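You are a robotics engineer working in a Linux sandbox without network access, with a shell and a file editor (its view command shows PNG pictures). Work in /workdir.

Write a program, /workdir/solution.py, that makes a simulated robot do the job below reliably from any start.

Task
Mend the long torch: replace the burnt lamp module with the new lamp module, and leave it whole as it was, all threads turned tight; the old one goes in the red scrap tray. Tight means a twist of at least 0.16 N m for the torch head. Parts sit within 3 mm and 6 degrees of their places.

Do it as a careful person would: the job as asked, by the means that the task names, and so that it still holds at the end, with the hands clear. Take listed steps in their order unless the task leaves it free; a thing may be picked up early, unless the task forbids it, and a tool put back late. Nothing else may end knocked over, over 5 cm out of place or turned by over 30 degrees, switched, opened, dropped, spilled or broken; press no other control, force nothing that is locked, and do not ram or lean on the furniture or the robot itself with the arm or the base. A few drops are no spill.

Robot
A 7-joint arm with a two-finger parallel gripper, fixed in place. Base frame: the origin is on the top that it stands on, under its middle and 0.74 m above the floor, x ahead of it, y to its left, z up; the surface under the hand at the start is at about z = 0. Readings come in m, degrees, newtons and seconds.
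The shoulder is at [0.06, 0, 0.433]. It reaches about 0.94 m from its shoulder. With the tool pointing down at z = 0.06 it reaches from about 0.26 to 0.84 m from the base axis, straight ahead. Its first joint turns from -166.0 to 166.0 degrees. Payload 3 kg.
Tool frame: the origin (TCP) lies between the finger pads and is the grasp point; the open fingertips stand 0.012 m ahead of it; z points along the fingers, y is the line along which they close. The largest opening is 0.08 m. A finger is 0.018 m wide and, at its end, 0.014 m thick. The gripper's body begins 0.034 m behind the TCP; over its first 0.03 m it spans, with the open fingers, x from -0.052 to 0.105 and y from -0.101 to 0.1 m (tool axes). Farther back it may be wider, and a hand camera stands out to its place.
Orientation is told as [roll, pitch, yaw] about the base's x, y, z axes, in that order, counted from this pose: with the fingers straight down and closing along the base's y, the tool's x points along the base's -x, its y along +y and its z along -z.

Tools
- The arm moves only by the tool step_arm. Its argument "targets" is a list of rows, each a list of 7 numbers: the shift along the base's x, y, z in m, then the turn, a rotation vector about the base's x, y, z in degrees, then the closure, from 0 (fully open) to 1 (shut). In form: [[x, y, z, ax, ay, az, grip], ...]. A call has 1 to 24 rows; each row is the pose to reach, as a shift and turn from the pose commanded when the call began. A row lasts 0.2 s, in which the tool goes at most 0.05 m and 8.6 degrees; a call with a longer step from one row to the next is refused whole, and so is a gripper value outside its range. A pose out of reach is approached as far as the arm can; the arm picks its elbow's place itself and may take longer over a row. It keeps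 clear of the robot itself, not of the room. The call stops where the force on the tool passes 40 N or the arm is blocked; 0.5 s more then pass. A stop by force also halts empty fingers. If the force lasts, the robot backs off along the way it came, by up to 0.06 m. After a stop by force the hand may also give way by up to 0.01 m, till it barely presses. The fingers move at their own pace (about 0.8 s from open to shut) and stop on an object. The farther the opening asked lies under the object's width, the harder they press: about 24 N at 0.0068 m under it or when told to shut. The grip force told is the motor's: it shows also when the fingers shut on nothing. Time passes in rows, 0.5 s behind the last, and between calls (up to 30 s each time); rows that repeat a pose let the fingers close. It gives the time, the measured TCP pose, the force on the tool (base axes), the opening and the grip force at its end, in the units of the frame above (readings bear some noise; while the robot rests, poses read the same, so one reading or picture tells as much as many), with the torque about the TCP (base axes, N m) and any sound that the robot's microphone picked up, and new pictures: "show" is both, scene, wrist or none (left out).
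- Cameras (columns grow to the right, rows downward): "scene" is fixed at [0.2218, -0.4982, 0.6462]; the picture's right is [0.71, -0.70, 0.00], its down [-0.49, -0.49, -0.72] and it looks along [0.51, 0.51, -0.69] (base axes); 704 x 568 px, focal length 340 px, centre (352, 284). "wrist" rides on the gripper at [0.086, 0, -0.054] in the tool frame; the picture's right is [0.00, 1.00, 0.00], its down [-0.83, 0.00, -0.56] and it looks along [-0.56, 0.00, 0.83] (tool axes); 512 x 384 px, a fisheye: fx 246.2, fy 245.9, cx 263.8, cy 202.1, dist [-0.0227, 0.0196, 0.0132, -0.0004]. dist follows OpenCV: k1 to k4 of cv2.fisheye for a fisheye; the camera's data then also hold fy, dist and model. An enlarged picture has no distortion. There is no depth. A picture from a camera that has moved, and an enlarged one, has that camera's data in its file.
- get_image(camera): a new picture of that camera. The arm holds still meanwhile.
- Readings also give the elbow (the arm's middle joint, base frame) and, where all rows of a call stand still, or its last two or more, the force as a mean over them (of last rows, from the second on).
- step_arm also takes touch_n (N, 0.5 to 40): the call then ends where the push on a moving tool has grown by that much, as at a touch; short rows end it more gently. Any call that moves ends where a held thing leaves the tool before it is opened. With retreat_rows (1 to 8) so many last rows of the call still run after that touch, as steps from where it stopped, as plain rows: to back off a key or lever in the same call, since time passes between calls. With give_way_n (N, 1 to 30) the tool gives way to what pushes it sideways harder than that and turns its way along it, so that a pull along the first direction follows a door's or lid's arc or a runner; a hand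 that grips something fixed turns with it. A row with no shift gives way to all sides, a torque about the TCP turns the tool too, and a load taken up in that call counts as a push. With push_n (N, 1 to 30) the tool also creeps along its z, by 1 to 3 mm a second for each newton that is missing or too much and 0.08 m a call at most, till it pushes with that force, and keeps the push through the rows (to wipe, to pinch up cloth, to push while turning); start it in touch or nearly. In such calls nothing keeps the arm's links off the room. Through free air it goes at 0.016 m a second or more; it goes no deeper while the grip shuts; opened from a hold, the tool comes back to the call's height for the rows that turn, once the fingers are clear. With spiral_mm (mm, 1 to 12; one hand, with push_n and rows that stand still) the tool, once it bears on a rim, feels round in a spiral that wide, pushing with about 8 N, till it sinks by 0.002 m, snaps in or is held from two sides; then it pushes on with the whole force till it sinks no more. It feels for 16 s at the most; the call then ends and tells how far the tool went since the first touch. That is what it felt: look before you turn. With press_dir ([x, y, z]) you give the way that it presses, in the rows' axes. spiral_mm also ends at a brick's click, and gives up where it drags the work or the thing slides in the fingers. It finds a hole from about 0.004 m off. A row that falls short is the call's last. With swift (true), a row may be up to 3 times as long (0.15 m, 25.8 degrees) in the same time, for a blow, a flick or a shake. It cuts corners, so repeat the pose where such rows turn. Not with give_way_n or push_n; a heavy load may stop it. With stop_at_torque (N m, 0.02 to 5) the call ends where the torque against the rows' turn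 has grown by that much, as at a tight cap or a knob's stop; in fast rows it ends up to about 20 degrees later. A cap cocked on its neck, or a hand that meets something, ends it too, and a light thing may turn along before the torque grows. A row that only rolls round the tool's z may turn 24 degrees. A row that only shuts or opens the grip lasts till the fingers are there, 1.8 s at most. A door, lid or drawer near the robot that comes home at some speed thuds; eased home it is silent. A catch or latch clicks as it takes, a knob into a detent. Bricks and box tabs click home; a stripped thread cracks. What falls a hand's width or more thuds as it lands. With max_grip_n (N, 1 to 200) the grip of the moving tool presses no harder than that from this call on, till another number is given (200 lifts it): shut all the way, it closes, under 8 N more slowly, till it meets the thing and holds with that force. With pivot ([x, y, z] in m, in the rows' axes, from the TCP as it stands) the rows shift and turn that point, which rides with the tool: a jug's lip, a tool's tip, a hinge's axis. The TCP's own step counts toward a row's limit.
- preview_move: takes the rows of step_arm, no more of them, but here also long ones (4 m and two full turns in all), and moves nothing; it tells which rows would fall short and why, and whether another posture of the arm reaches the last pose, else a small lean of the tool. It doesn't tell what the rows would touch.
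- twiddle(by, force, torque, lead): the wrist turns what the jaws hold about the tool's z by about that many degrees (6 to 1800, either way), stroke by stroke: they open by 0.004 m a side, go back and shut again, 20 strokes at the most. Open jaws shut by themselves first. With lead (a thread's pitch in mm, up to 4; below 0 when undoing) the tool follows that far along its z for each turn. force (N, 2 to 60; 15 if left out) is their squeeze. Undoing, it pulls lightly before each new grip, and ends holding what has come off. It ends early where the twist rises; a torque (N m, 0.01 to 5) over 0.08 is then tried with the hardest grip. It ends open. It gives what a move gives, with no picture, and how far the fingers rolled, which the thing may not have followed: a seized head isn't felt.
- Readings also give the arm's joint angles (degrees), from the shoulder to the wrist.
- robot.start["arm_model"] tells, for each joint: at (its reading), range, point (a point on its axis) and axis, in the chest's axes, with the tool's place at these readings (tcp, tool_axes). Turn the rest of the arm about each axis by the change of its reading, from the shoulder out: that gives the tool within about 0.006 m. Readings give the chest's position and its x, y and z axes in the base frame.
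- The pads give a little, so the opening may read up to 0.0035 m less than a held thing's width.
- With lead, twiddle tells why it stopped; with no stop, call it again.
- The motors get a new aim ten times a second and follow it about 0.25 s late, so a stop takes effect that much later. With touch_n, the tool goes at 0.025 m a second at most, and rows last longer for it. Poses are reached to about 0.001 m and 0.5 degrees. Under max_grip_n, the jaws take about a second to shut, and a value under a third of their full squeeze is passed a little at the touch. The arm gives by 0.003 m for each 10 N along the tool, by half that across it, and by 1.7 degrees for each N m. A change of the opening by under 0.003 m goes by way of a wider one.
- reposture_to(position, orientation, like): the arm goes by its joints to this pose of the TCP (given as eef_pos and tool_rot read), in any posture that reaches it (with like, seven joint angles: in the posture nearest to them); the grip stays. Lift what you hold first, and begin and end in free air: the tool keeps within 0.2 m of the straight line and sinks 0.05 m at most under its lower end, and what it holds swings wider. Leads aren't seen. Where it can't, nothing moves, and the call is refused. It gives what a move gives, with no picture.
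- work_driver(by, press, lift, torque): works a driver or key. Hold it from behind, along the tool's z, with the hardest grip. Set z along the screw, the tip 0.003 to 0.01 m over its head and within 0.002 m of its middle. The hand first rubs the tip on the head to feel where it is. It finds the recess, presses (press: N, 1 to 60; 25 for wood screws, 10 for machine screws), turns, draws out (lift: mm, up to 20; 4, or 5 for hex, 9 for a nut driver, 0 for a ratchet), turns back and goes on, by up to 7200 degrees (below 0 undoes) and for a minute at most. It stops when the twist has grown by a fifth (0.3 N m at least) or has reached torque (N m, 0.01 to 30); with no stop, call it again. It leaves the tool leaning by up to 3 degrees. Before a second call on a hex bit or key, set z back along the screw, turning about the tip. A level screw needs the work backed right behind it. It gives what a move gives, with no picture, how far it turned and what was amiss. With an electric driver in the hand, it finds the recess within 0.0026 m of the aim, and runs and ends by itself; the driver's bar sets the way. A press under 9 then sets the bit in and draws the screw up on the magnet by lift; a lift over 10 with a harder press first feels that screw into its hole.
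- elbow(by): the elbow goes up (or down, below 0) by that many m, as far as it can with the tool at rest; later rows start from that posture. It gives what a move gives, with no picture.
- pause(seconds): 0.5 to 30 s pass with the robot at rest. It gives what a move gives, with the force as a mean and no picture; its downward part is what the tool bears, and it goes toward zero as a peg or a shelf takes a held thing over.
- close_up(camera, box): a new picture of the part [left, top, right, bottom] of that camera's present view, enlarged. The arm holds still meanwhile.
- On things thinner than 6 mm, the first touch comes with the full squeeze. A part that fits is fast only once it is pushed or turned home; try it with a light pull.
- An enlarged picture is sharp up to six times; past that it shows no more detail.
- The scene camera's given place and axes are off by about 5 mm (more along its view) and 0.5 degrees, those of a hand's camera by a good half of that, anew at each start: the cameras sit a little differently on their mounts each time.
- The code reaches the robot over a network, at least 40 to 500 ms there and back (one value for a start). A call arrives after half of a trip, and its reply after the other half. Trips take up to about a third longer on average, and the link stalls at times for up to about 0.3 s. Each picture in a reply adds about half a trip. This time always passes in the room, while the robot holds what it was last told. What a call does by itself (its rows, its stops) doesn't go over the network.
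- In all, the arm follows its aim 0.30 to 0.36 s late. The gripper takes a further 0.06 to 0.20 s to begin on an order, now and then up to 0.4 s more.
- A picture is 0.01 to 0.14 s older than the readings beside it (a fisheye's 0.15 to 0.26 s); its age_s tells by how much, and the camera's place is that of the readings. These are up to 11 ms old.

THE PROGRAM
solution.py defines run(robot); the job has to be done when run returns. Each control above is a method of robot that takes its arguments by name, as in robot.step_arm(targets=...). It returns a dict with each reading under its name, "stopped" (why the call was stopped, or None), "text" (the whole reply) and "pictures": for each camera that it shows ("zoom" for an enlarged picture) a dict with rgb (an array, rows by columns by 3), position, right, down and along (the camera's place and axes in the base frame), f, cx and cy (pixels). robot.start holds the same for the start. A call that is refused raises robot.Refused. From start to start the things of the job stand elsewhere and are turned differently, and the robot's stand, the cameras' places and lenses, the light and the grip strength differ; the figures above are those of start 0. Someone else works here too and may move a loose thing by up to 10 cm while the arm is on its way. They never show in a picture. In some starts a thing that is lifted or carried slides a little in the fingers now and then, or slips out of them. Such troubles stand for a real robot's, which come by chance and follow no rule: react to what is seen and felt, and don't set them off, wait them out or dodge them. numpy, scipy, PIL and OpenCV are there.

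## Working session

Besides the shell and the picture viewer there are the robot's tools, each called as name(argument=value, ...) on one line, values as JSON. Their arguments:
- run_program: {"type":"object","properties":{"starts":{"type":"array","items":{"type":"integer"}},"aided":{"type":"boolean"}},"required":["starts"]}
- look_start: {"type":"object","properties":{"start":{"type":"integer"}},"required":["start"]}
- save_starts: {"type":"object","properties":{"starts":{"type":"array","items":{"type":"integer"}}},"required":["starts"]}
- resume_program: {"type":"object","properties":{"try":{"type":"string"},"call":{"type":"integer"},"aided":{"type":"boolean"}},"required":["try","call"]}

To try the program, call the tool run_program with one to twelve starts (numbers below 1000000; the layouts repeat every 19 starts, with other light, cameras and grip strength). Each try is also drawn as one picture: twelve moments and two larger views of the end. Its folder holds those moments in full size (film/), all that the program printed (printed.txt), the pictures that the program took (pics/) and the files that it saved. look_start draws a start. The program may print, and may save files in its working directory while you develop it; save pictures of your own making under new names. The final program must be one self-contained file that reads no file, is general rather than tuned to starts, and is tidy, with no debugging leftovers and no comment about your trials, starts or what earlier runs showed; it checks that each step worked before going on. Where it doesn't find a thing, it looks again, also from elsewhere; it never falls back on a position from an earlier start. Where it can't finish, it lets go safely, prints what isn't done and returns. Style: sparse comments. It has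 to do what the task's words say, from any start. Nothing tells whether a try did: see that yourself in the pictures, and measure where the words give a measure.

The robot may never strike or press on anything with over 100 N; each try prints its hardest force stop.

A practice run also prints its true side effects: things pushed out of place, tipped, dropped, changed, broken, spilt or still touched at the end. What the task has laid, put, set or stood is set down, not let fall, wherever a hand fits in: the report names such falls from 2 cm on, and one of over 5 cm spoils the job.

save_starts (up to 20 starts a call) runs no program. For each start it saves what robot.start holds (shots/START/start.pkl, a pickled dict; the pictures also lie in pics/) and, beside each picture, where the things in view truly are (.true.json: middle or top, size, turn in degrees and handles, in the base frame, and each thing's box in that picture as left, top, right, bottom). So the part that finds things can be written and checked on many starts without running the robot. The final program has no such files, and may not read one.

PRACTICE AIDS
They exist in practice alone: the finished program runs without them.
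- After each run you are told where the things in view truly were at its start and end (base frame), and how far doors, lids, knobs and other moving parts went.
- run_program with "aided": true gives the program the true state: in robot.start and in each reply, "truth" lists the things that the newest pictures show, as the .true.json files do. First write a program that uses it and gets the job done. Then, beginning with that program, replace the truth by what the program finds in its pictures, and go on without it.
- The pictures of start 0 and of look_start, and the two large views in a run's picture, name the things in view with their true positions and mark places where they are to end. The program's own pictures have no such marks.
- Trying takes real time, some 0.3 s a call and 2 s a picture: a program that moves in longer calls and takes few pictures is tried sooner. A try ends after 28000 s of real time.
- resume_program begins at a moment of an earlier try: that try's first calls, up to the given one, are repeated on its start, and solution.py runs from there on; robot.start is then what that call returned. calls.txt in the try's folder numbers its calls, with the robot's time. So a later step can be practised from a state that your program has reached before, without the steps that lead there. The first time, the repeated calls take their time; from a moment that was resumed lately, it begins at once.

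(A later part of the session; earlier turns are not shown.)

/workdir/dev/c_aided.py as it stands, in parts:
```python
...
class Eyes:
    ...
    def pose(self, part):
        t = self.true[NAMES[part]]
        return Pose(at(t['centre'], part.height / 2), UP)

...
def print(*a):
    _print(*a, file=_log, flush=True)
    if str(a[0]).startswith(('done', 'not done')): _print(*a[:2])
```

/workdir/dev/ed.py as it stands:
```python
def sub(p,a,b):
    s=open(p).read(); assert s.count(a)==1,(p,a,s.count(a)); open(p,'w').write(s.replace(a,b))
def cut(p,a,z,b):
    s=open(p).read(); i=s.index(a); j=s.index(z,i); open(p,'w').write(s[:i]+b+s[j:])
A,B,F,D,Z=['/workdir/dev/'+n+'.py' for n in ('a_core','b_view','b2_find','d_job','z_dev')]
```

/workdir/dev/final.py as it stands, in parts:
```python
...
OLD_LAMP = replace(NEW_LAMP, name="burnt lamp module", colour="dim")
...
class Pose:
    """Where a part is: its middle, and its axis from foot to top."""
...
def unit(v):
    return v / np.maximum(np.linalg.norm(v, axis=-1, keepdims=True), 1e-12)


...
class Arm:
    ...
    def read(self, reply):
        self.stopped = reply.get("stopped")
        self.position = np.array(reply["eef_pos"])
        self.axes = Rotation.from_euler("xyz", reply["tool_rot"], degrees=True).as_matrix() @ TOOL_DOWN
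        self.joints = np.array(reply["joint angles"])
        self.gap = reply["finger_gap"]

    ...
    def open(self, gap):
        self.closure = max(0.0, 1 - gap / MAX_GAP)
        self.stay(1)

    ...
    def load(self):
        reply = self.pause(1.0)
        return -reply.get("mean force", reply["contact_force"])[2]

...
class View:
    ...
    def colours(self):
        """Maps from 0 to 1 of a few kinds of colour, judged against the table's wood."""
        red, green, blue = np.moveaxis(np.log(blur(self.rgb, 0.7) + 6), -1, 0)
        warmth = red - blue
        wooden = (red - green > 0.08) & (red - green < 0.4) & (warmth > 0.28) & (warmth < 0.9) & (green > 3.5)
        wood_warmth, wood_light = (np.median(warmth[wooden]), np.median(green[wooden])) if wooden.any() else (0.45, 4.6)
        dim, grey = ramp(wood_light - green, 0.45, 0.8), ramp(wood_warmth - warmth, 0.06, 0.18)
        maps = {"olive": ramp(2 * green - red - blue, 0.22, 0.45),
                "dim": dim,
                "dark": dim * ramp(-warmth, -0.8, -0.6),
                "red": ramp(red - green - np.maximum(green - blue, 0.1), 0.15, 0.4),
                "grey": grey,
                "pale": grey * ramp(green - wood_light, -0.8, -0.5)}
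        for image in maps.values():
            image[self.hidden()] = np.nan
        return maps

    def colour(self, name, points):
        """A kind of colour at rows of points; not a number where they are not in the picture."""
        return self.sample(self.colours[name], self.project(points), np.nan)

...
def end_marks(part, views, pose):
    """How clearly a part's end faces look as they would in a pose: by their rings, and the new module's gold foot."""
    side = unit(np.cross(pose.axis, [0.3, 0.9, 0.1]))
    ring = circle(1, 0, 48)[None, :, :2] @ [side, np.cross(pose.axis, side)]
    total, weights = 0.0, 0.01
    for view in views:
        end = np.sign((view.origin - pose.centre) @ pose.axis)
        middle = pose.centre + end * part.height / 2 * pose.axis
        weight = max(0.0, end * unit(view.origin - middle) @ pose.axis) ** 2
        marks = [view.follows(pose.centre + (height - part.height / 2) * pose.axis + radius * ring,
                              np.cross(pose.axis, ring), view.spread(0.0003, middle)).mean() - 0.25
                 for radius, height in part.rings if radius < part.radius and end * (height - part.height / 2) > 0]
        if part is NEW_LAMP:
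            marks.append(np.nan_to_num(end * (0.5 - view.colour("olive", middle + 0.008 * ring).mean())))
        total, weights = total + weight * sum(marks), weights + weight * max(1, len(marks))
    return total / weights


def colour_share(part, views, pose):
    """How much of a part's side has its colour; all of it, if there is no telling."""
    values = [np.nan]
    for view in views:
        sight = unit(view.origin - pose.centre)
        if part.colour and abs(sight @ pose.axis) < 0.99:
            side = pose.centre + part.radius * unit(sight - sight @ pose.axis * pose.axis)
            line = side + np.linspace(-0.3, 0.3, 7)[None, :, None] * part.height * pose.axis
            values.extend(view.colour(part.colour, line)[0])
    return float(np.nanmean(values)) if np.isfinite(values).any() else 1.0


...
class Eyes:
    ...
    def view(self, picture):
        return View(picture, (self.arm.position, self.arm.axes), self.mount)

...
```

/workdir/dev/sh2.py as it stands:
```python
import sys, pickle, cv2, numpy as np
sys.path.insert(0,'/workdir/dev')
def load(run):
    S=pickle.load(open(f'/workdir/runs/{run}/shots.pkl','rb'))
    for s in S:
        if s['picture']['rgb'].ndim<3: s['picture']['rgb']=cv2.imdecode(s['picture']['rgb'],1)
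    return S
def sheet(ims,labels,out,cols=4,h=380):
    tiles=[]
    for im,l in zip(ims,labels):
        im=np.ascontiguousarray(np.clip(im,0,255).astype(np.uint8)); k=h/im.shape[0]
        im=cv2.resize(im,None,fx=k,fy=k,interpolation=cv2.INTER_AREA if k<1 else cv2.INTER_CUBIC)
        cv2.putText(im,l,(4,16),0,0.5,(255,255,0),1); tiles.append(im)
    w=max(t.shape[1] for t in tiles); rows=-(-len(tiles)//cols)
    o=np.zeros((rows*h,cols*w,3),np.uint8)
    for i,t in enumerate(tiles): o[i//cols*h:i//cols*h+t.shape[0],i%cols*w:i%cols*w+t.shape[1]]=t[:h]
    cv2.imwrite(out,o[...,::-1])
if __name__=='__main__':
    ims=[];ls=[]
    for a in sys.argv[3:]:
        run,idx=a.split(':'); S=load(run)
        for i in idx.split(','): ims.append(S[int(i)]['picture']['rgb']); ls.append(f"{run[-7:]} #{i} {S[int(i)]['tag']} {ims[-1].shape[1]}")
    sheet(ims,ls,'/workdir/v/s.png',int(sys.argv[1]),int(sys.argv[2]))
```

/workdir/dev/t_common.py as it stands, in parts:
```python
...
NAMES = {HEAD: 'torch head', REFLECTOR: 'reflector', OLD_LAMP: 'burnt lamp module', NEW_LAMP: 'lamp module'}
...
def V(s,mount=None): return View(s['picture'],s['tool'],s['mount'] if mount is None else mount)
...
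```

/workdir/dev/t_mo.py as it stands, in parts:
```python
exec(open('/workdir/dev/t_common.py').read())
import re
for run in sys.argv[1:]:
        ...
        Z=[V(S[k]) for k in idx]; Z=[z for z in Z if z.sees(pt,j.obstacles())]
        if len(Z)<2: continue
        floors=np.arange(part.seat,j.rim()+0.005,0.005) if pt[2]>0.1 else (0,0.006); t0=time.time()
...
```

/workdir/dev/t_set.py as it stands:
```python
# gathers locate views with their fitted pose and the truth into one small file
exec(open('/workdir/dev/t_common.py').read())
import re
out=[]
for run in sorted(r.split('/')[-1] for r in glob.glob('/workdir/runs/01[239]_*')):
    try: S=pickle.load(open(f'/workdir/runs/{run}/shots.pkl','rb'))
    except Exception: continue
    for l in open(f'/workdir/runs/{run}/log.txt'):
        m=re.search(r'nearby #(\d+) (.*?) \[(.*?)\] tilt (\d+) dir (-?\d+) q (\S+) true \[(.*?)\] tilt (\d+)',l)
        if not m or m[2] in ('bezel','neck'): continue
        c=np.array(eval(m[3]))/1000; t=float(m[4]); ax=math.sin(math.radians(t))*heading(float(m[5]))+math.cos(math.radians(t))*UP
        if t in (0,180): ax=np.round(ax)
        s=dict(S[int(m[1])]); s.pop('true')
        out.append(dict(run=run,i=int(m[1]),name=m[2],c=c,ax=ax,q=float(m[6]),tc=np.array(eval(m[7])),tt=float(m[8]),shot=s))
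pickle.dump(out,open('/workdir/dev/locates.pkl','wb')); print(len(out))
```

```bash
cd /workdir/runs; f() { grep -v "^[0-9]*s     \|bezel\|twist\|load\|stop: stopped in row [0-9]*: the force on the tool changed\|close torch head True 0.04[678]\|tray #\|guesses\|WRONG\|sound" $1/log.txt | cut -c1-160; }; echo == 140; f 022_start140 | sed -n '/FORCED DROP new/,$p' | head -90; echo == 141; f 022_start141 | tail -6; echo == 143; f 022_start143 | sed -n '/FORCED DROP new/,$p' | head -50
```

```text
== 140
308s FORCED DROP new lamp module [568.4, -107.9]
316s SEARCH new lamp module [569.1, -107.5, 200.1]
351s   inspected True [598.1, -86.2, 11.4] tilt 180 dir -180 true [0.598, -0.086, 0.012] tilt 180 yaw -175.0
351s FOUND new lamp module [598.1, -86.2, 11.4] tilt 180 dir -180 true [0.598, -0.086, 0.012] tilt 180 yaw -175.0
351s grasp new lamp module turn 105 lean -25 slanted False gap 0.042
362s   nearby #42 new lamp module [597.8, -83.5, 11.4] tilt 180 dir 0 q 0.46 true [0.598, -0.086, 0.012] tilt 180 yaw -175.0
371s close new lamp module True 0.0253
375s   held #43 new lamp module moved [-0.4, 0.0, -3.1] [597.5, -83.1, 54.9] tilt 180 dir 6 q 0.42 true [0.597, -0.085, 0.053] tilt 180 yaw -176.0
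375s   NOT BARE [601.2, -131.9]
375s   NOT BARE [614.7, -112.6]
375s   NOT BARE [636.4, -125.1]
375s   NOT BARE [620.4, -148.0]
375s   NOT BARE [639.5, -164.0]
375s   NOT BARE [658.0, -137.6]
400s   held #45 new lamp module moved [1.8, 0.0, 0.2] [657.9, -181.0, 87.7] tilt 110 dir -77 q 0.41 true [0.658, -0.182, 0.087] tilt 110 yaw -167.0
404s    stop: stopped in row 13: the arm was blocked (forearm on something outside); the commanded pose  [-0.2, 0.3, -0.4]
404s   touched [3.3, -0.6, 7.8]
406s set down False [658.7, -180.1] lean 45
406s   NOT BARE [584.6, -148.5]
406s   NOT BARE [616.7, -186.8]
406s   NOT BARE [600.7, -167.7]
443s   held #47 new lamp module moved [-0.2, -0.0, 0.1] [369.4, 181.1, 84.8] tilt 110 dir -95 q 0.46 true [0.369, 0.18, 0.085] tilt 110 yaw 175.0
449s   touched [0.6, 0.6, 11.6]
453s   nearby #48 new lamp module [363.0, 186.9, 11.4] tilt 0 dir 0 q 0.18 true [0.363, 0.187, 0.013] tilt 90 yaw 175.0
478s   inspected True [362.7, 187.3, 12.8] tilt 90 dir 86 true [0.363, 0.187, 0.013] tilt 90 yaw 175.0
478s set down True [367.8, 180.1] lean 45
478s put on neck False
478s grasp new lamp module turn 54 lean 45 slanted False gap 0.042
486s   nearby #53 new lamp module [362.6, 187.8, 12.8] tilt 90 dir 85 q 0.58 true [0.363, 0.187, 0.013] tilt 90 yaw 175.0
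509s   inspected True [362.6, 187.4, 12.8] tilt 90 dir 86 true [0.363, 0.187, 0.013] tilt 90 yaw 175.0
509s grasp new lamp module turn 54 lean 45 slanted False gap 0.042
516s   nearby #58 new lamp module [362.7, 187.8, 12.8] tilt 90 dir 85 q 0.58 true [0.363, 0.187, 0.013] tilt 90 yaw 175.0
522s close new lamp module True 0.0252
526s   held #59 new lamp module moved [-0.9, 0.0, 0.2] [362.8, 187.3, 52.6] tilt 90 dir 86 q 0.41 true [0.363, 0.186, 0.053] tilt 90 yaw 175.0
526s   NOT BARE [601.2, -131.9]
526s   NOT BARE [614.7, -112.6]
526s   NOT BARE [636.4, -125.1]
526s   NOT BARE [620.4, -148.0]
537s   held #61 new lamp module moved [0.3, -0.0, -0.1] [619.6, -119.7, 77.9] tilt 20 dir 81 q 0.41 true [0.619, -0.12, 0.077] tilt 160 yaw 147.0
543s   touched [-0.6, -0.6, 11.2]
546s   nearby #62 new lamp module [623.3, -97.4, 11.4] tilt 0 dir 0 q 0.37 true [0.623, -0.1, 0.012] tilt 180 yaw 144.0
559s   inspected True [622.5, -100.3, 11.4] tilt 180 dir -180 true [0.623, -0.1, 0.012] tilt 180 yaw 144.0
559s set down True [624.7, -91.3] lean -25
559s put on neck False
559s grasp new lamp module turn 90 lean -25 slanted True gap 0.042
571s   nearby #66 new lamp module [623.2, -97.9, 11.4] tilt 180 dir 0 q 0.41 true [0.623, -0.1, 0.012] tilt 180 yaw 144.0
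578s close new lamp module True 0.0249
581s   held #67 new lamp module moved [1.5, 0.0, -2.7] [620.5, -112.1, 51.2] tilt 180 dir 84 q 0.40 true [0.62, -0.112, 0.05] tilt 180 yaw 144.0
581s   NOT BARE [601.2, -131.9]
581s   NOT BARE [614.7, -112.6]
581s   NOT BARE [636.4, -125.1]
581s   NOT BARE [620.4, -148.0]
581s   NOT BARE [639.5, -164.0]
581s   NOT BARE [658.0, -137.6]
596s   held #69 new lamp module moved [0.4, 0.0, -0.3] [657.3, -180.6, 86.1] tilt 110 dir -77 q 0.43 true [0.658, -0.182, 0.086] tilt 110 yaw -176.0
600s    stop: stopped in row 13: the arm was blocked (forearm on something outside); the commanded pose  [-0.9, -0.5, -0.5]
600s   touched [3.7, -0.5, 9.7]
602s set down False [658.7, -180.1] lean 45
602s   NOT BARE [584.6, -148.5]
602s   NOT BARE [616.7, -186.8]
602s   NOT BARE [600.7, -167.7]
628s   held #71 new lamp module moved [-0.4, -0.0, 0.2] [369.5, 181.0, 85.2] tilt 110 dir -95 q 0.47 true [0.369, 0.18, 0.085] tilt 110 yaw 166.0
634s   touched [-0.5, 0.2, 11.6]
638s   nearby #72 new lamp module [362.5, 186.2, 11.4] tilt 0 dir 0 q 0.18 true [0.362, 0.186, 0.013] tilt 90 yaw 175.0
662s   inspected True [361.9, 186.5, 12.8] tilt 90 dir 85 true [0.362, 0.186, 0.013] tilt 90 yaw 175.0
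662s set down True [367.8, 180.1] lean 45
662s put on neck False
662s grasp new lamp module turn 54 lean 45 slanted False gap 0.042
669s   nearby #77 new lamp module [362.1, 186.7, 12.8] tilt 90 dir 85 q 0.58 true [0.362, 0.186, 0.013] tilt 90 yaw 175.0
692s   inspected True [362.0, 186.5, 12.8] tilt 90 dir 85 true [0.362, 0.186, 0.013] tilt 90 yaw 175.0
692s grasp new lamp module turn 54 lean 45 slanted False gap 0.042
699s   nearby #82 new lamp module [362.1, 187.1, 12.8] tilt 90 dir 85 q 0.57 true [0.362, 0.186, 0.013] tilt 90 yaw 175.0
709s close new lamp module True 0.0249
712s   held #83 new lamp module moved [-0.9, 0.0, -0.1] [363.0, 186.9, 51.9] tilt 90 dir 85 q 0.37 true [0.363, 0.186, 0.052] tilt 90 yaw 176.0
712s   NOT BARE [601.2, -131.9]
712s   NOT BARE [614.7, -112.6]
712s   NOT BARE [636.4, -125.1]
712s   NOT BARE [620.4, -148.0]
724s   held #85 new lamp module moved [-1.1, -0.0, 0.1] [617.9, -119.2, 79.8] tilt 20 dir 81 q 0.40 true [0.618, -0.121, 0.079] tilt 160 yaw 116.0
730s   touched [-0.4, 0.7, 11.2]
733s   nearby #86 new lamp module [623.1, -95.4, 11.4] tilt 0 dir 0 q 0.34 true [0.623, -0.099, 0.012] tilt 180 yaw 115.0
746s   inspected True [622.5, -99.4, 11.4] tilt 180 dir -180 true [0.623, -0.099, 0.012] tilt 180 yaw 115.0
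746s set down True [624.7, -91.3] lean -25
746s put on neck False
746s grasp new lamp module turn 90 lean -25 slanted True gap 0.042
759s   nearby #90 new lamp module [623.0, -96.6, 11.4] tilt 180 dir 0 q 0.41 true [0.623, -0.099, 0.012] tilt 180 yaw 115.0
769s close new lamp module True 0.0251
773s   held #91 new lamp module moved [-2.2, 0.0, 1.9] [621.8, -106.2, 47.1] tilt 180 dir 170 q 0.35 true [0.621, -0.112, 0.049] tilt 180 yaw 114.0
773s   NOT BARE [601.2, -131.9]
773s   NOT BARE [614.7, -112.6]
== 141
196s close burnt lamp module True 0.0246
206s FORCED DROP burnt lamp module [229.9, -334.9]
213s SEARCH burnt lamp module [230.0, -335.4, 199.1]
246s   inspected True [265.8, -346.7, 12.8] tilt 90 dir 129 true [0.267, -0.347, 0.013] tilt 90 yaw -140.0
246s FOUND burnt lamp module [265.8, -346.7, 12.8] tilt 90 dir 129 true [0.267, -0.347, 0.013] tilt 90 yaw -140.0
255s cpu 33
== 143
709s FORCED DROP new lamp module [272.4, 373.9]
717s SEARCH new lamp module [272.5, 373.6, 199.6]
751s   inspected False None true [0.233, 0.448, 0.013] tilt 90 yaw 13.0
778s   inspected True [233.1, 449.0, 12.8] tilt 90 dir 103 true [0.233, 0.448, 0.013] tilt 90 yaw 13.0
778s FOUND new lamp module [233.1, 449.0, 12.8] tilt 90 dir 103 true [0.233, 0.448, 0.013] tilt 90 yaw 13.0
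778s grasp new lamp module turn 0 lean -10 slanted False gap 0.042
797s   nearby #107 new lamp module [233.1, 449.6, 12.8] tilt 90 dir 103 q 0.59 true [0.233, 0.448, 0.013] tilt 90 yaw 13.0
802s   touched [-0.1, 0.2, 1.1]
817s cpu 142
```

```bash
cd /workdir/runs; sed -n '/^449s/,/^526s/p' 022_start140/log.txt | cut -c1-150 | grep -v "free #" ; sed -n '/^778s/,$p' 022_start143/log.txt | cut -c1-220 | tail -8; cd ..; python3 dev/sh2.py 5 320 022_start140:49,50,51,52,53,58,59,61,62 022_start143:107
```

```text
449s    stop: stopped in row 6: the force on the tool changed by as much as was asked; the commanded pos [-0.9, -1.0, 1.1]
449s   touched [0.6, 0.6, 11.6]
453s   nearby #48 new lamp module [363.0, 186.9, 11.4] tilt 0 dir 0 q 0.18 true [0.363, 0.187, 0.013] tilt 90 yaw 175.0
478s     marks 0.36 [362.7, 187.3, 12.8] tilt 90 dir 86
478s     marks 0.08 [362.7, 187.3, 12.8] tilt 90 dir -94
478s   inspected True [362.7, 187.3, 12.8] tilt 90 dir 86 true [0.363, 0.187, 0.013] tilt 90 yaw 175.0
478s set down True [367.8, 180.1] lean 45
478s put on neck False
478s grasp new lamp module turn 54 lean 45 slanted False gap 0.042
486s   nearby #53 new lamp module [362.6, 187.8, 12.8] tilt 90 dir 85 q 0.58 true [0.363, 0.187, 0.013] tilt 90 yaw 175.0
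486s   WRONG COLOUR new lamp module
509s     marks 0.37 [362.6, 187.4, 12.8] tilt 90 dir 86
509s     marks 0.13 [362.6, 187.4, 12.8] tilt 90 dir -94
509s   inspected True [362.6, 187.4, 12.8] tilt 90 dir 86 true [0.363, 0.187, 0.013] tilt 90 yaw 175.0
509s grasp new lamp module turn 54 lean 45 slanted False gap 0.042
516s   nearby #58 new lamp module [362.7, 187.8, 12.8] tilt 90 dir 85 q 0.58 true [0.363, 0.187, 0.013] tilt 90 yaw 175.0
516s   WRONG COLOUR new lamp module
522s close new lamp module True 0.0252
526s   held #59 new lamp module moved [-0.9, 0.0, 0.2] [362.8, 187.3, 52.6] tilt 90 dir 86 q 0.41 true [0.363, 0.186, 0.053] tilt 90 yaw 175.0
778s FOUND new lamp module [233.1, 449.0, 12.8] tilt 90 dir 103 true [0.233, 0.448, 0.013] tilt 90 yaw 13.0
778s grasp new lamp module turn 0 lean -10 slanted False gap 0.042
797s   nearby #107 new lamp module [233.1, 449.6, 12.8] tilt 90 dir 103 q 0.59 true [0.233, 0.448, 0.013] tilt 90 yaw 13.0
797s     marks 0.24 [233.1, 449.6, 12.8] tilt 90 dir -77
797s     marks 0.21 [233.1, 449.6, 12.8] tilt 90 dir 103
802s    stop: stopped in row 15: the force on the tool changed by as much as was asked; the commanded po [0.6, -1.0, 0.6]
802s   touched [-0.1, 0.2, 1.1]
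817s cpu 142
```

View /workdir/v/s.png

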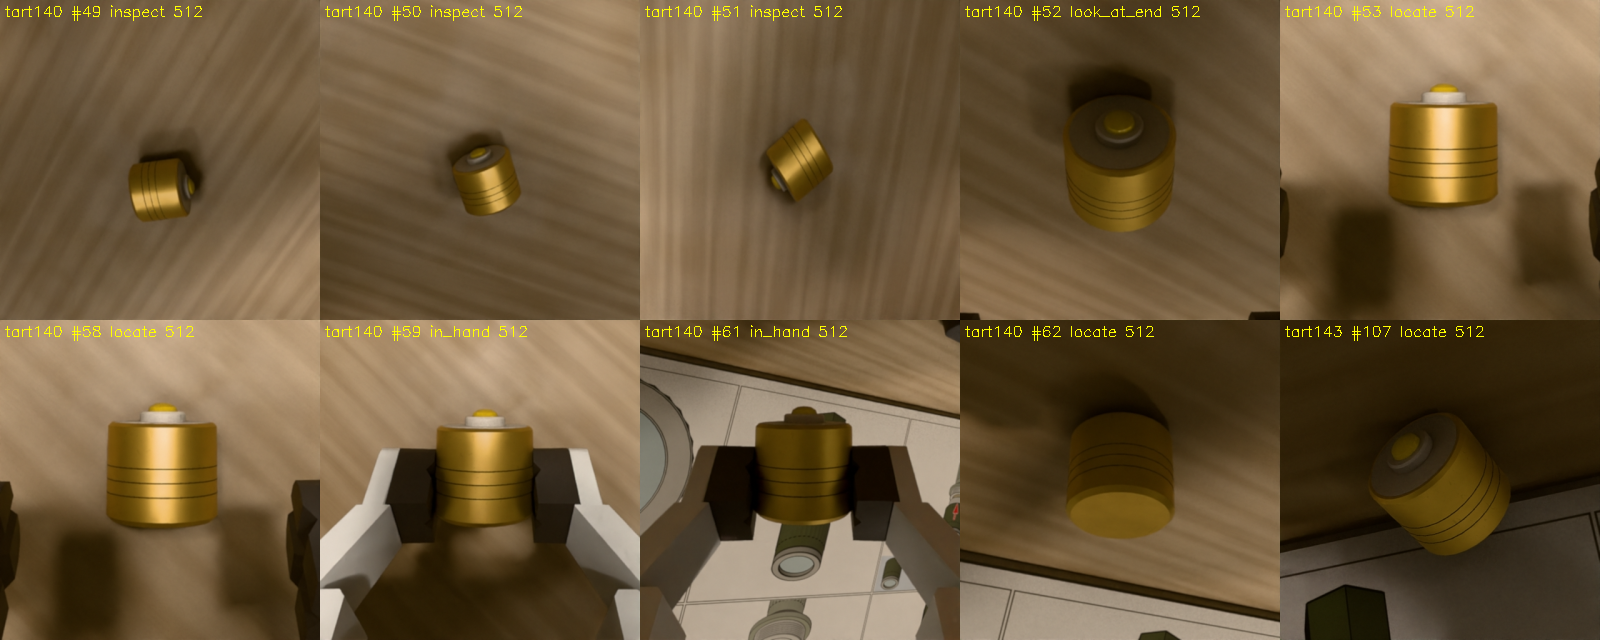

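```bash
cd /workdir; python3 - <<'E'
exec(open('/workdir/dev/ed.py').read())
sub(F,'''"""How clearly a part's end faces look as they would in a pose: by their rings, and the new module's gold foot."""''',
'''"""How clearly a part's end faces look as they would in a pose: by their rings, and by the new lamp's yellow."""''')
sub(F,'''            marks.append(np.nan_to_num(end * (0.5 - view.colour("olive", middle + 0.008 * ring).mean())))
''','''            lamp, surround = (np.median(view.colour("warmth", points))
                              for points in (middle + 0.002 * (ring + end * pose.axis), middle + 0.008 * ring))
            marks.append(np.nan_to_num(end * (np.clip(lamp - surround, 0, 0.8) - 0.4)))
''')
sub(B,'''        """Maps from 0 to 1 of a few kinds of colour, judged against the table's wood."""''','''        """Maps of warmth and, from 0 to 1, of a few kinds of colour, judged against the table's wood."""''')
sub(B,'''        maps = {"olive"''','''        maps = {"warmth": warmth,
                "olive"''')
sub(F,'''            side = pose.centre + part.radius * unit(sight - sight @ pose.axis * pose.axis)
            line = side + np.linspace(-0.3, 0.3, 7)[None, :, None] * part.height * pose.axis
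            values.extend(view.colour(part.colour, line)[0])
''','''            aside = unit(np.cross(pose.axis, sight))
            sides = unit(np.cross(aside, pose.axis) + np.linspace(-1, 1, 5)[:, None, None] * aside)
            lines = pose.centre + part.radius * sides + np.linspace(-0.3, 0.3, 7)[:, None] * part.height * pose.axis
            values.extend(view.colour(part.colour, lines).ravel())
''')
E
sed -i "s/01\[239\]_\*/0[12][01239]_*/" dev/t_set.py; python3 dev/t_set.py
cat > dev/t_or3.py <<'E'
exec(open('/workdir/dev/t_common.py').read())
L=pickle.load(open('/workdir/dev/locates.pkl','rb')); by={p.name:p for p in NAMES}
rows={}; cols={}
for d in L:
    part=by[d['name']]
    if d['q']<0.39: continue
    ok=np.linalg.norm(d['c']-d['tc'])<0.005
    s=d['shot']; s['picture']['rgb']=cv2.imdecode(s['picture']['rgb'],1); v=V(s); p=Pose(d['c'],d['ax']); wrong=abs(p.tilt-d['tt'])>90
    tag=d['run'][1:3]+'/'+d['run'][9:]+'#'+str(d['i'])
    if part.colour: cols.setdefault((part.name,bool(ok),bool(p.centre[2]>0.1)),[]).append((round(colour_share(part,[v],p),2),tag))
    if ok and part is not OLD_LAMP:
        if wrong: p=Pose(p.centre,-p.axis)
        fl=Pose(p.centre,-p.axis); face=unit(v.origin-p.centre)@p.axis
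        e=end_marks(part,[v],p)-end_marks(part,[v],fl)
        rows.setdefault((part.name,int(round(p.tilt/45)*45)),[]).append((round(float(e),2),round(float(face),2),tag))
    s['picture']['rgb']=None
for k,v in sorted(rows.items()): print(k,len(v),'lowest',sorted(v)[:12 if k[1]==90 and 'new' in k[0] else 5])
for k,v in sorted(cols.items()): print(k,len(v),'lowest side',sorted(v)[:5])
E
python3 dev/t_or3.py; grep -n "^40[0-9]\.\| 40[0-9]\.[0-9] s" runs/022_start140/calls.txt
```

```text
604
('new lamp module', 0) 118 lowest [(0.2, 0.99, '22/134#89'), (0.23, 0.99, '22/139#61'), (0.3, 0.99, '20/129#103'), (0.33, 0.99, '22/137#74'), (0.37, 0.97, '13/66#50')]
('new lamp module', 45) 1 lowest [(0.81, 0.42, '22/142#69')]
('new lamp module', 90) 20 lowest [(-0.82, -0.57, '22/143#107'), (-0.82, -0.52, '22/137#63'), (-0.12, -0.1, '22/140#77'), (-0.1, -0.1, '22/140#82'), (-0.09, -0.1, '22/140#134'), (-0.08, -0.1, '22/140#53'), (-0.06, -0.1, '22/140#106'), (-0.05, -0.09, '22/140#129'), (-0.05, -0.09, '22/140#58'), (-0.04, -0.09, '22/140#101'), (0.43, 0.17, '13/61#38'), (0.5, -0.49, '22/134#78')]
('new lamp module', 180) 14 lowest [(0.51, -0.78, '19/124#60'), (0.53, -0.77, '19/124#56'), (0.54, -0.86, '19/124#62'), (0.55, -0.77, '20/124#59'), (0.55, -0.6, '22/138#61')]
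('reflector', 0) 187 lowest [(0.13, 0.92, '22/138#91'), (0.21, 0.99, '13/60#31'), (0.23, 0.99, '22/137#47'), (0.26, 0.99, '19/121#90'), (0.29, 0.99, '22/143#91')]
('reflector', 90) 11 lowest [(0.01, -0.13, '20/126#38'), (0.01, -0.11, '22/139#84'), (0.05, -0.28, '22/137#27'), (0.13, -0.31, '22/134#52'), (0.3, -0.57, '22/139#75')]
('reflector', 180) 3 lowest [(0.22, -0.62, '20/126#29'), (0.29, -0.61, '22/143#29'), (0.33, -0.49, '19/121#26')]
('torch head', 0) 80 lowest [(0.74, 1.0, '20/129#45'), (0.76, 0.81, '13/66#61'), (0.76, 0.82, '13/66#21'), (0.79, 1.0, '19/129#26'), (0.8, 0.81, '13/66#25')]
('torch head', 90) 33 lowest [(0.0, -0.12, '22/142#34'), (0.0, -0.1, '22/142#45'), (0.0, -0.08, '19/123#65'), (0.0, -0.07, '13/64#40'), (0.0, -0.01, '22/142#30')]
('torch head', 180) 1 lowest [(0.33, -0.62, '20/129#21')]
('burnt lamp module', False, True) 1 lowest side [(0.03, '19/127#53')]
('burnt lamp module', True, False) 45 lowest side [(0.89, '20/127#53'), (0.99, '20/124#42'), (1.0, '13/42#46'), (1.0, '13/48#26'), (1.0, '13/50#28')]
('burnt lamp module', True, True) 42 lowest side [(0.95, '13/48#23'), (0.95, '19/124#29'), (0.95, '20/124#32'), (0.97, '21/133#39'), (0.97, '22/143#92')]
('new lamp module', True, False) 88 lowest side [(0.8, '22/140#106'), (0.8, '22/140#134'), (0.8, '22/140#77'), (0.8, '22/140#82'), (0.83, '22/140#53')]
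('new lamp module', True, True) 65 lowest side [(0.75, '22/138#92'), (0.8, '13/51#31'), (0.8, '21/136#47'), (0.81, '21/136#49'), (0.82, '13/48#33')]
('torch head', True, False) 114 lowest side [(0.52, '19/120#26'), (0.89, '22/142#45'), (0.9, '13/64#40'), (0.9, '22/142#32'), (0.91, '19/123#65')]
216:216 400.1 s close_up
217:217 404.2 s step_arm
218:218 405.7 s step_arm
```

```bash
cd /workdir; cat > solution.py <<'E'
import numpy as np
def run(robot):
    s = robot.start
    print({k: s[k] for k in ('eef_pos', 'tool_rot', 'joint angles', 'elbow', 'stopped') if k in s})
    robot.get_image(camera='scene')
E
python3 dev/sh2.py 4 320 022_start137:59,60,61,62,63 022_start143:103,104,106; cd runs; sed -i "s/        if len(Z)<2: continue/        if len(Z)<2 or (ONLY and part is not NEW_LAMP): continue/; s/^import re/import re,os; ONLY=os.environ.get('ONLY')/" ../dev/t_mo.py; (ONLY=1 python3 ../dev/t_mo.py 022_* > /tmp/mo1.txt 2>&1 &); ONLY=1 python3 ../dev/t_mo.py 020_* 021_* 019_start124 013_start61 013_start66 012_start61 012_start66 > /tmp/mo2.txt 2>&1; sleep 20; cat /tmp/mo1.txt /tmp/mo2.txt | cut -c1-140
```

```text
22/134 13 new lamp  THERE 3 raw 0.65 q 0.65 col 1.00 [668.0, 268.4, 10.0] t2 d10 [0.41, -0.4] [0.669, 0.269, 0.012] 0 -159.0
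22/134 76 new lamp  THERE 3 raw 0.56 q 0.56 col 0.89 [674.7, 261.4, 13.4] t88 d134 [-0.14, 0.38] [0.676, 0.26, 0.013] 90 44.0
22/134 83 new lamp  THERE 3 raw 0.56 q 0.56 col 0.93 [563.0, 118.5, 13.8] t93 d8 [0.36, -0.05] [0.565, 0.119, 0.013] 90 98.0
22/137 13 new lamp  THERE 3 raw 0.62 q 0.62 col 0.98 [546.3, -133.4, 10.9] t3 d20 [0.35, -0.4] [0.546, -0.133, 0.012] 0 -171.0
22/137 61 new lamp  THERE 3 raw 0.50 q 0.50 col 0.96 [555.0, -139.0, 13.0] t88 d163 [-0.05, 0.36] [0.556, -0.139, 0.013] 90 73.0
22/137 68 new lamp  THERE 3 raw 0.52 q 0.52 col 0.96 [600.9, -134.9, 13.4] t89 d167 [-0.07, 0.38] [0.602, -0.135, 0.013] 90 77.0
22/138 13 new lamp  THERE 3 raw 0.61 q 0.61 col 1.00 [105.8, 334.7, 11.5] t3 d37 [0.3, -0.4] [0.106, 0.335, 0.012] 0 78.0
22/138 46 new lamp  THERE 3 raw 0.61 q 0.61 col 1.00 [57.5, 283.0, 11.9] t3 d31 [0.3, -0.4] [0.057, 0.283, 0.012] 0 81.0
22/138 56 new lamp  THERE 3 raw 0.57 q 0.57 col 0.98 [11.6, 338.8, 11.5] t2 d142 [-0.16, 0.4] [0.011, 0.339, 0.012] 180 -9.0
22/138 64 new lamp  THERE 3 raw 0.61 q 0.61 col 1.00 [136.9, 378.8, 11.3] t1 d88 [-0.16, 0.39] [0.137, 0.378, 0.012] 180 84.0
22/138 72 new lamp  THERE 3 raw 0.46 q 0.46 col 0.99 [249.4, 319.8, 13.1] t89 d128 [-0.03, 0.35] [0.25, 0.318, 0.013] 90 37.0
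22/139 13 new lamp  THERE 3 raw 0.63 q 0.63 col 1.00 [445.9, 247.9, 8.9] t2 d-117 [0.32, -0.4] [0.446, 0.248, 0.012] 0 -48.0
22/139 45 new lamp  THERE 3 raw 0.63 q 0.63 col 1.00 [417.4, 186.6, 10.5] t2 d-125 [0.31, -0.4] [0.418, 0.187, 0.012] 0 -49.0
22/139 55 new lamp  THERE 3 raw 0.53 q 0.53 col 0.86 [449.8, 49.2, 13.2] t88 d67 [-0.05, 0.37] [0.45, 0.048, 0.013] 90 157.0
22/140 13 new lamp  THERE 3 raw 0.61 q 0.61 col 1.00 [615.5, -149.7, 9.8] t2 d35 [0.37, -0.4] [0.615, -0.15, 0.012] 0 52.0
22/140 41 new lamp  THERE 3 raw 0.59 q 0.59 col 1.00 [598.1, -86.2, 10.2] t1 d-135 [-0.15, 0.38] [0.598, -0.086, 0.012] 180 -175.0
22/140 51 new lamp  THERE 3 raw 0.55 q 0.55 col 1.00 [362.3, 187.7, 11.9] t91 d86 [-0.37, 0.32] [0.363, 0.187, 0.013] 90 175.0
22/140 56 new lamp  THERE 3 raw 0.56 q 0.56 col 0.99 [362.4, 187.5, 13.2] t91 d86 [-0.37, 0.31] [0.363, 0.187, 0.013] 90 175.0
22/140 65 new lamp  THERE 3 raw 0.59 q 0.59 col 1.00 [622.5, -100.3, 12.6] t3 d142 [-0.17, 0.39] [0.623, -0.1, 0.012] 180 144.0
22/140 104 new lamp  THERE 3 raw 0.55 q 0.55 col 0.99 [368.2, 186.7, 13.2] t91 d86 [-0.38, 0.28] [0.368, 0.186, 0.013] 90 176.0
22/140 117 new lamp  THERE 3 raw 0.58 q 0.58 col 1.00 [624.2, -100.2, 12.5] t3 d9 [-0.15, 0.37] [0.624, -0.1, 0.012] 180 114.0
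22/141 13 new lamp  THERE 3 raw 0.63 q 0.63 col 1.00 [73.8, -284.1, 9.8] t3 d-19 [0.28, -0.4] [0.073, -0.284, 0.012] 0 -173.0
22/142 13 new lamp  THERE 3 raw 0.60 q 0.60 col 1.00 [456.0, 301.0, 10.2] t2 d-160 [0.34, -0.4] [0.456, 0.301, 0.012] 0 18.0
22/142 68 new lamp  THERE 3 raw 0.64 q 0.64 col 1.00 [383.5, 219.2, 132.2] t31 d-132 [0.52, -0.4] [0.383, 0.219, 0.132] 31 9.0
22/143 13 new lamp  THERE 3 raw 0.61 q 0.61 col 1.00 [281.9, 387.4, 8.3] t3 d28 [0.28, -0.4] [0.282, 0.387, 0.012] 0 12.0
22/143 105 new lamp  THERE 3 raw 0.52 q 0.52 col 1.00 [233.1, 448.7, 12.7] t92 d103 [-0.31, 0.25] [0.233, 0.448, 0.013] 90 13.0
20/121 13 new lamp  THERE 3 raw 0.60 q 0.60 col 1.00 [615.2, -150.1, 8.9] t3 d-55 [0.3, -0.4] [0.615, -0.15, 0.012] 0 52.0
20/122 13 new lamp  THERE 3 raw 0.61 q 0.61 col 1.00 [73.4, -283.5, 12.1] t3 d134 [0.31, -0.4] [0.074, -0.284, 0.012] 0 -173.0
20/124 22 new lamp  THERE 3 raw 0.63 q 0.63 col 1.00 [281.9, 387.5, 10.0] t2 d74 [0.32, -0.4] [0.282, 0.387, 0.012] 0 12.0
20/124 58 new lamp  THERE 3 raw 0.60 q 0.60 col 1.00 [267.4, 452.7, 11.6] t2 d-70 [-0.16, 0.39] [0.267, 0.453, 0.012] 180 -22.0
20/124 66 new lamp  THERE 3 raw 0.52 q 0.52 col 0.97 [-20.3, 399.9, 13.2] t89 d17 [0.29, -0.38] [-0.02, 0.4, 0.013] 90 107.0
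20/126 13 new lamp  THERE 3 raw 0.60 q 0.60 col 1.00 [281.4, -388.7, 9.6] t3 d-25 [0.33, -0.4] [0.281, -0.388, 0.012] 0 156.0
20/127 36 new lamp  THERE 3 raw 0.63 q 0.63 col 1.00 [369.3, 402.7, 9.1] t3 d6 [0.31, -0.4] [0.369, 0.403, 0.012] 0 -80.0
20/127 72 new lamp  THERE 3 raw 0.46 q 0.46 col 0.99 [350.1, 180.4, 13.4] t92 d79 [0.34, -0.08] [0.35, 0.182, 0.013] 90 -11.0
20/129 13 new lamp  THERE 3 raw 0.61 q 0.61 col 1.00 [663.0, 335.4, 10.6] t2 d128 [0.33, -0.4] [0.663, 0.335, 0.012] 0 60.0
20/129 82 new lamp  THERE 3 raw 0.59 q 0.59 col 1.00 [612.1, 205.2, 11.2] t2 d91 [-0.15, 0.39] [0.612, 0.205, 0.012] 180 -12.0
20/129 97 new lamp  THERE 3 raw 0.50 q 0.50 col 0.91 [442.4, 277.8, 13.0] t90 d106 [-0.24, 0.23] [0.443, 0.277, 0.013] 90 16.0
20/2001 13 new lamp  THERE 3 raw 0.62 q 0.62 col 1.00 [446.5, 248.0, 9.4] t2 d-132 [0.37, -0.4] [0.446, 0.248, 0.012] 0 -48.0
21/127 36 new lamp  THERE 3 raw 0.62 q 0.62 col 1.00 [369.6, 402.9, 9.0] t2 d15 [0.32, -0.4] [0.369, 0.403, 0.012] 0 -80.0
21/127 69 new lamp  THERE 3 raw 0.62 q 0.62 col 1.00 [365.4, 268.9, 9.4] t3 d78 [0.33, -0.4] [0.365, 0.269, 0.012] 0 -103.0
21/133 13 new lamp  THERE 3 raw 0.61 q 0.61 col 1.00 [461.3, 284.7, 11.2] t1 d-55 [0.5, -0.4] [0.461, 0.285, 0.012] 0 2.0
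21/134 13 new lamp  THERE 3 raw 0.65 q 0.65 col 1.00 [668.9, 268.5, 8.8] t2 d22 [0.4, -0.4] [0.669, 0.269, 0.012] 0 -159.0
21/136 13 new lamp  THERE 3 raw 0.63 q 0.63 col 1.00 [651.5, 362.5, 8.3] t2 d43 [0.36, -0.4] [0.651, 0.362, 0.012] 0 -55.0
19/124 19 new lamp  THERE 3 raw 0.63 q 0.63 col 1.00 [282.0, 387.3, 9.7] t3 d106 [0.33, -0.4] [0.282, 0.387, 0.012] 0 12.0
19/124 55 new lamp  THERE 3 raw 0.59 q 0.59 col 1.00 [267.7, 439.4, 9.9] t1 d-83 [-0.15, 0.39] [0.268, 0.44, 0.012] 180 -14.0
13/61 13 new lamp  THERE 3 raw 0.62 q 0.62 col 1.00 [546.6, -133.6, 9.7] t3 d-1 [0.33, -0.4] [0.546, -0.133, 0.012] 0 -171.0
13/61 36 new lamp  THERE 3 raw 0.50 q 0.50 col 1.00 [436.6, -124.7, 13.3] t91 d38 [-0.3, 0.24] [0.436, -0.125, 0.013] 90 128.0
13/61 45 new lamp  THERE 3 raw 0.47 q 0.47 col 0.97 [575.8, -171.8, 12.8] t92 d15 [-0.37, 0.35] [0.575, -0.172, 0.013] 90 106.0
13/66 13 new lamp  THERE 3 raw 0.63 q 0.63 col 1.00 [456.1, 300.9, 9.1] t1 d-129 [0.36, -0.4] [0.456, 0.301, 0.012] 0 18.0
13/66 44 new lamp  THERE 3 raw 0.45 q 0.45 col 0.98 [517.5, 339.0, 12.0] t90 d72 [-0.28, 0.2] [0.517, 0.338, 0.013] 90 162.0
12/61 13 new lamp  THERE 3 raw 0.62 q 0.62 col 1.00 [546.4, -133.5, 10.8] t3 d-32 [0.31, -0.4] [0.546, -0.133, 0.012] 0 -171.0
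12/61 33 new lamp  THERE 3 raw 0.60 q 0.60 col 1.00 [416.6, -139.1, 12.2] t0 d-79 [-0.15, 0.36] [0.417, -0.139, 0.012] 180 57.0
12/66 13 new lamp  THERE 3 raw 0.62 q 0.62 col 1.00 [456.1, 301.0, 11.1] t3 d-63 [0.3, -0.4] [0.456, 0.301, 0.012] 0 18.0
12/66 33 new lamp  THERE 3 raw 0.62 q 0.62 col 1.00 [459.0, 299.2, 10.7] t2 d-78 [0.34, -0.4] [0.459, 0.3, 0.012] 0 33.0
12/66 40 new lamp  THERE 3 raw 0.45 q 0.45 col 1.00 [439.8, 267.5, 13.5] t90 d164 [-0.13, 0.27] [0.441, 0.267, 0.013] 90 74.0
12/66 55 new lamp  THERE 3 raw 0.48 q 0.48 col 0.98 [439.7, 267.2, 12.4] t90 d164 [-0.11, 0.27] [0.441, 0.267, 0.013] 90 74.0
12/66 68 new lamp  THERE 3 raw 0.47 q 0.47 col 0.97 [439.5, 267.5, 13.4] t89 d164 [-0.09, 0.28] [0.441, 0.267, 0.013] 90 74.0
12/66 101 new lamp  THERE 3 raw 0.48 q 0.48 col 0.90 [439.9, 267.3, 12.8] t90 d164 [-0.12, 0.27] [0.441, 0.267, 0.013] 90 74.0
```

View /workdir/v/s.png

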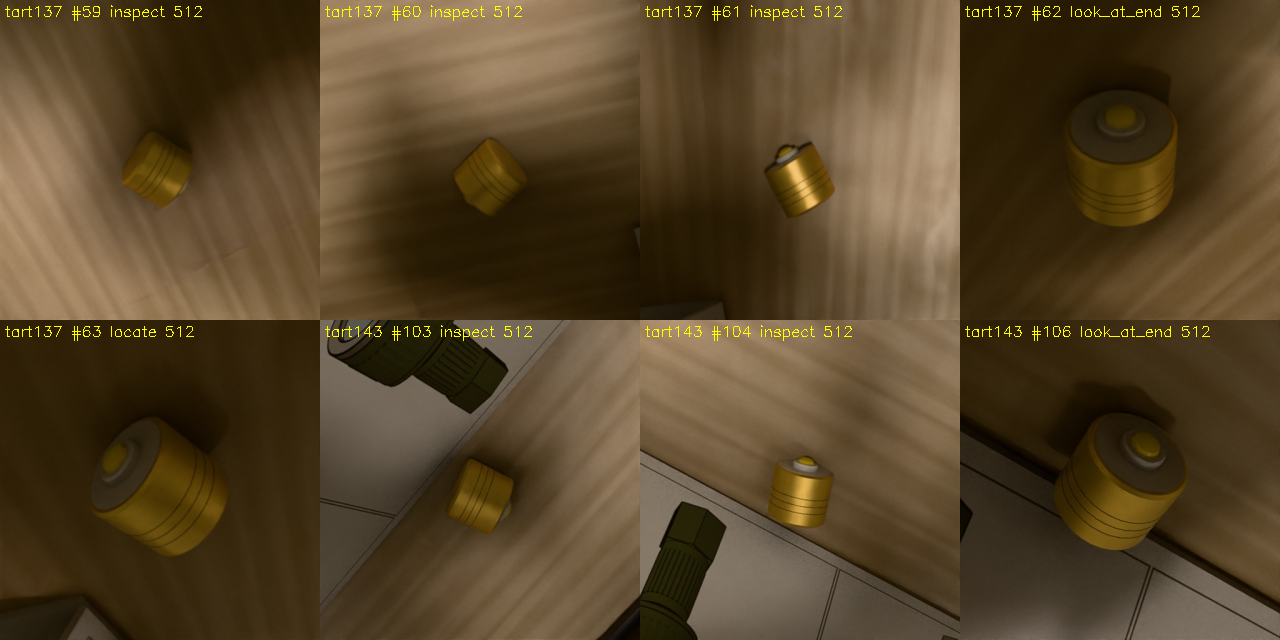

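resume_program(try="022_start140", call=217, aided=true)

```text
start 140: the program ran to its end; ended at 401 s after 1 calls; force stops 0; side effects: none; picture: runs/023_start140/film.png
truly, at the start (base frame, m): lamp module middle [0.615, -0.15, 0.012], turned 52.0 degrees; reflector middle [0.498, -0.045, 0.146], turned -45.0 degrees; torch head middle [0.498, -0.045, 0.14], turned -45.0 degrees; burnt lamp module middle [0.498, -0.045, 0.128], turned -45.0 degrees; scrap tray top [0.488, -0.234, 0.004], turned -37.0 degrees; red scrap tray middle [0.488, -0.234, 0.011], turned -37.0 degrees; long torch body middle [0.498, -0.045, 0.066], turned -45.0 degrees
truly, at the end (base frame, m): reflector middle [0.419, 0.057, 0.014], turned -131.0 degrees; torch head middle [0.403, -0.1, 0.028], turned -82.0 degrees; burnt lamp module middle [0.486, -0.232, 0.016], turned -45.0 degrees; scrap tray top [0.488, -0.235, 0.004], turned -37.0 degrees; red scrap tray middle [0.488, -0.235, 0.011], turned -37.0 degrees; long torch body middle [0.498, -0.045, 0.066], turned -44.0 degrees; leaflet middle [0.681, 0.09, 0.133], turned -37.0 degrees
{'eef_pos': [0.6611, -0.1707, 0.0441], 'tool_rot': [-0.6, 45.2, 102.9], 'joint angles': [24.9, 62.9, -37.7, 106.1, -48.4, 16.0, -49.2], 'elbow': [0.3638, 0.0847, 0.5178], 'stopped': 'stopped in row 13: the arm was blocked (forearm on something outside); the commanded pose is now the measured one'}
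```

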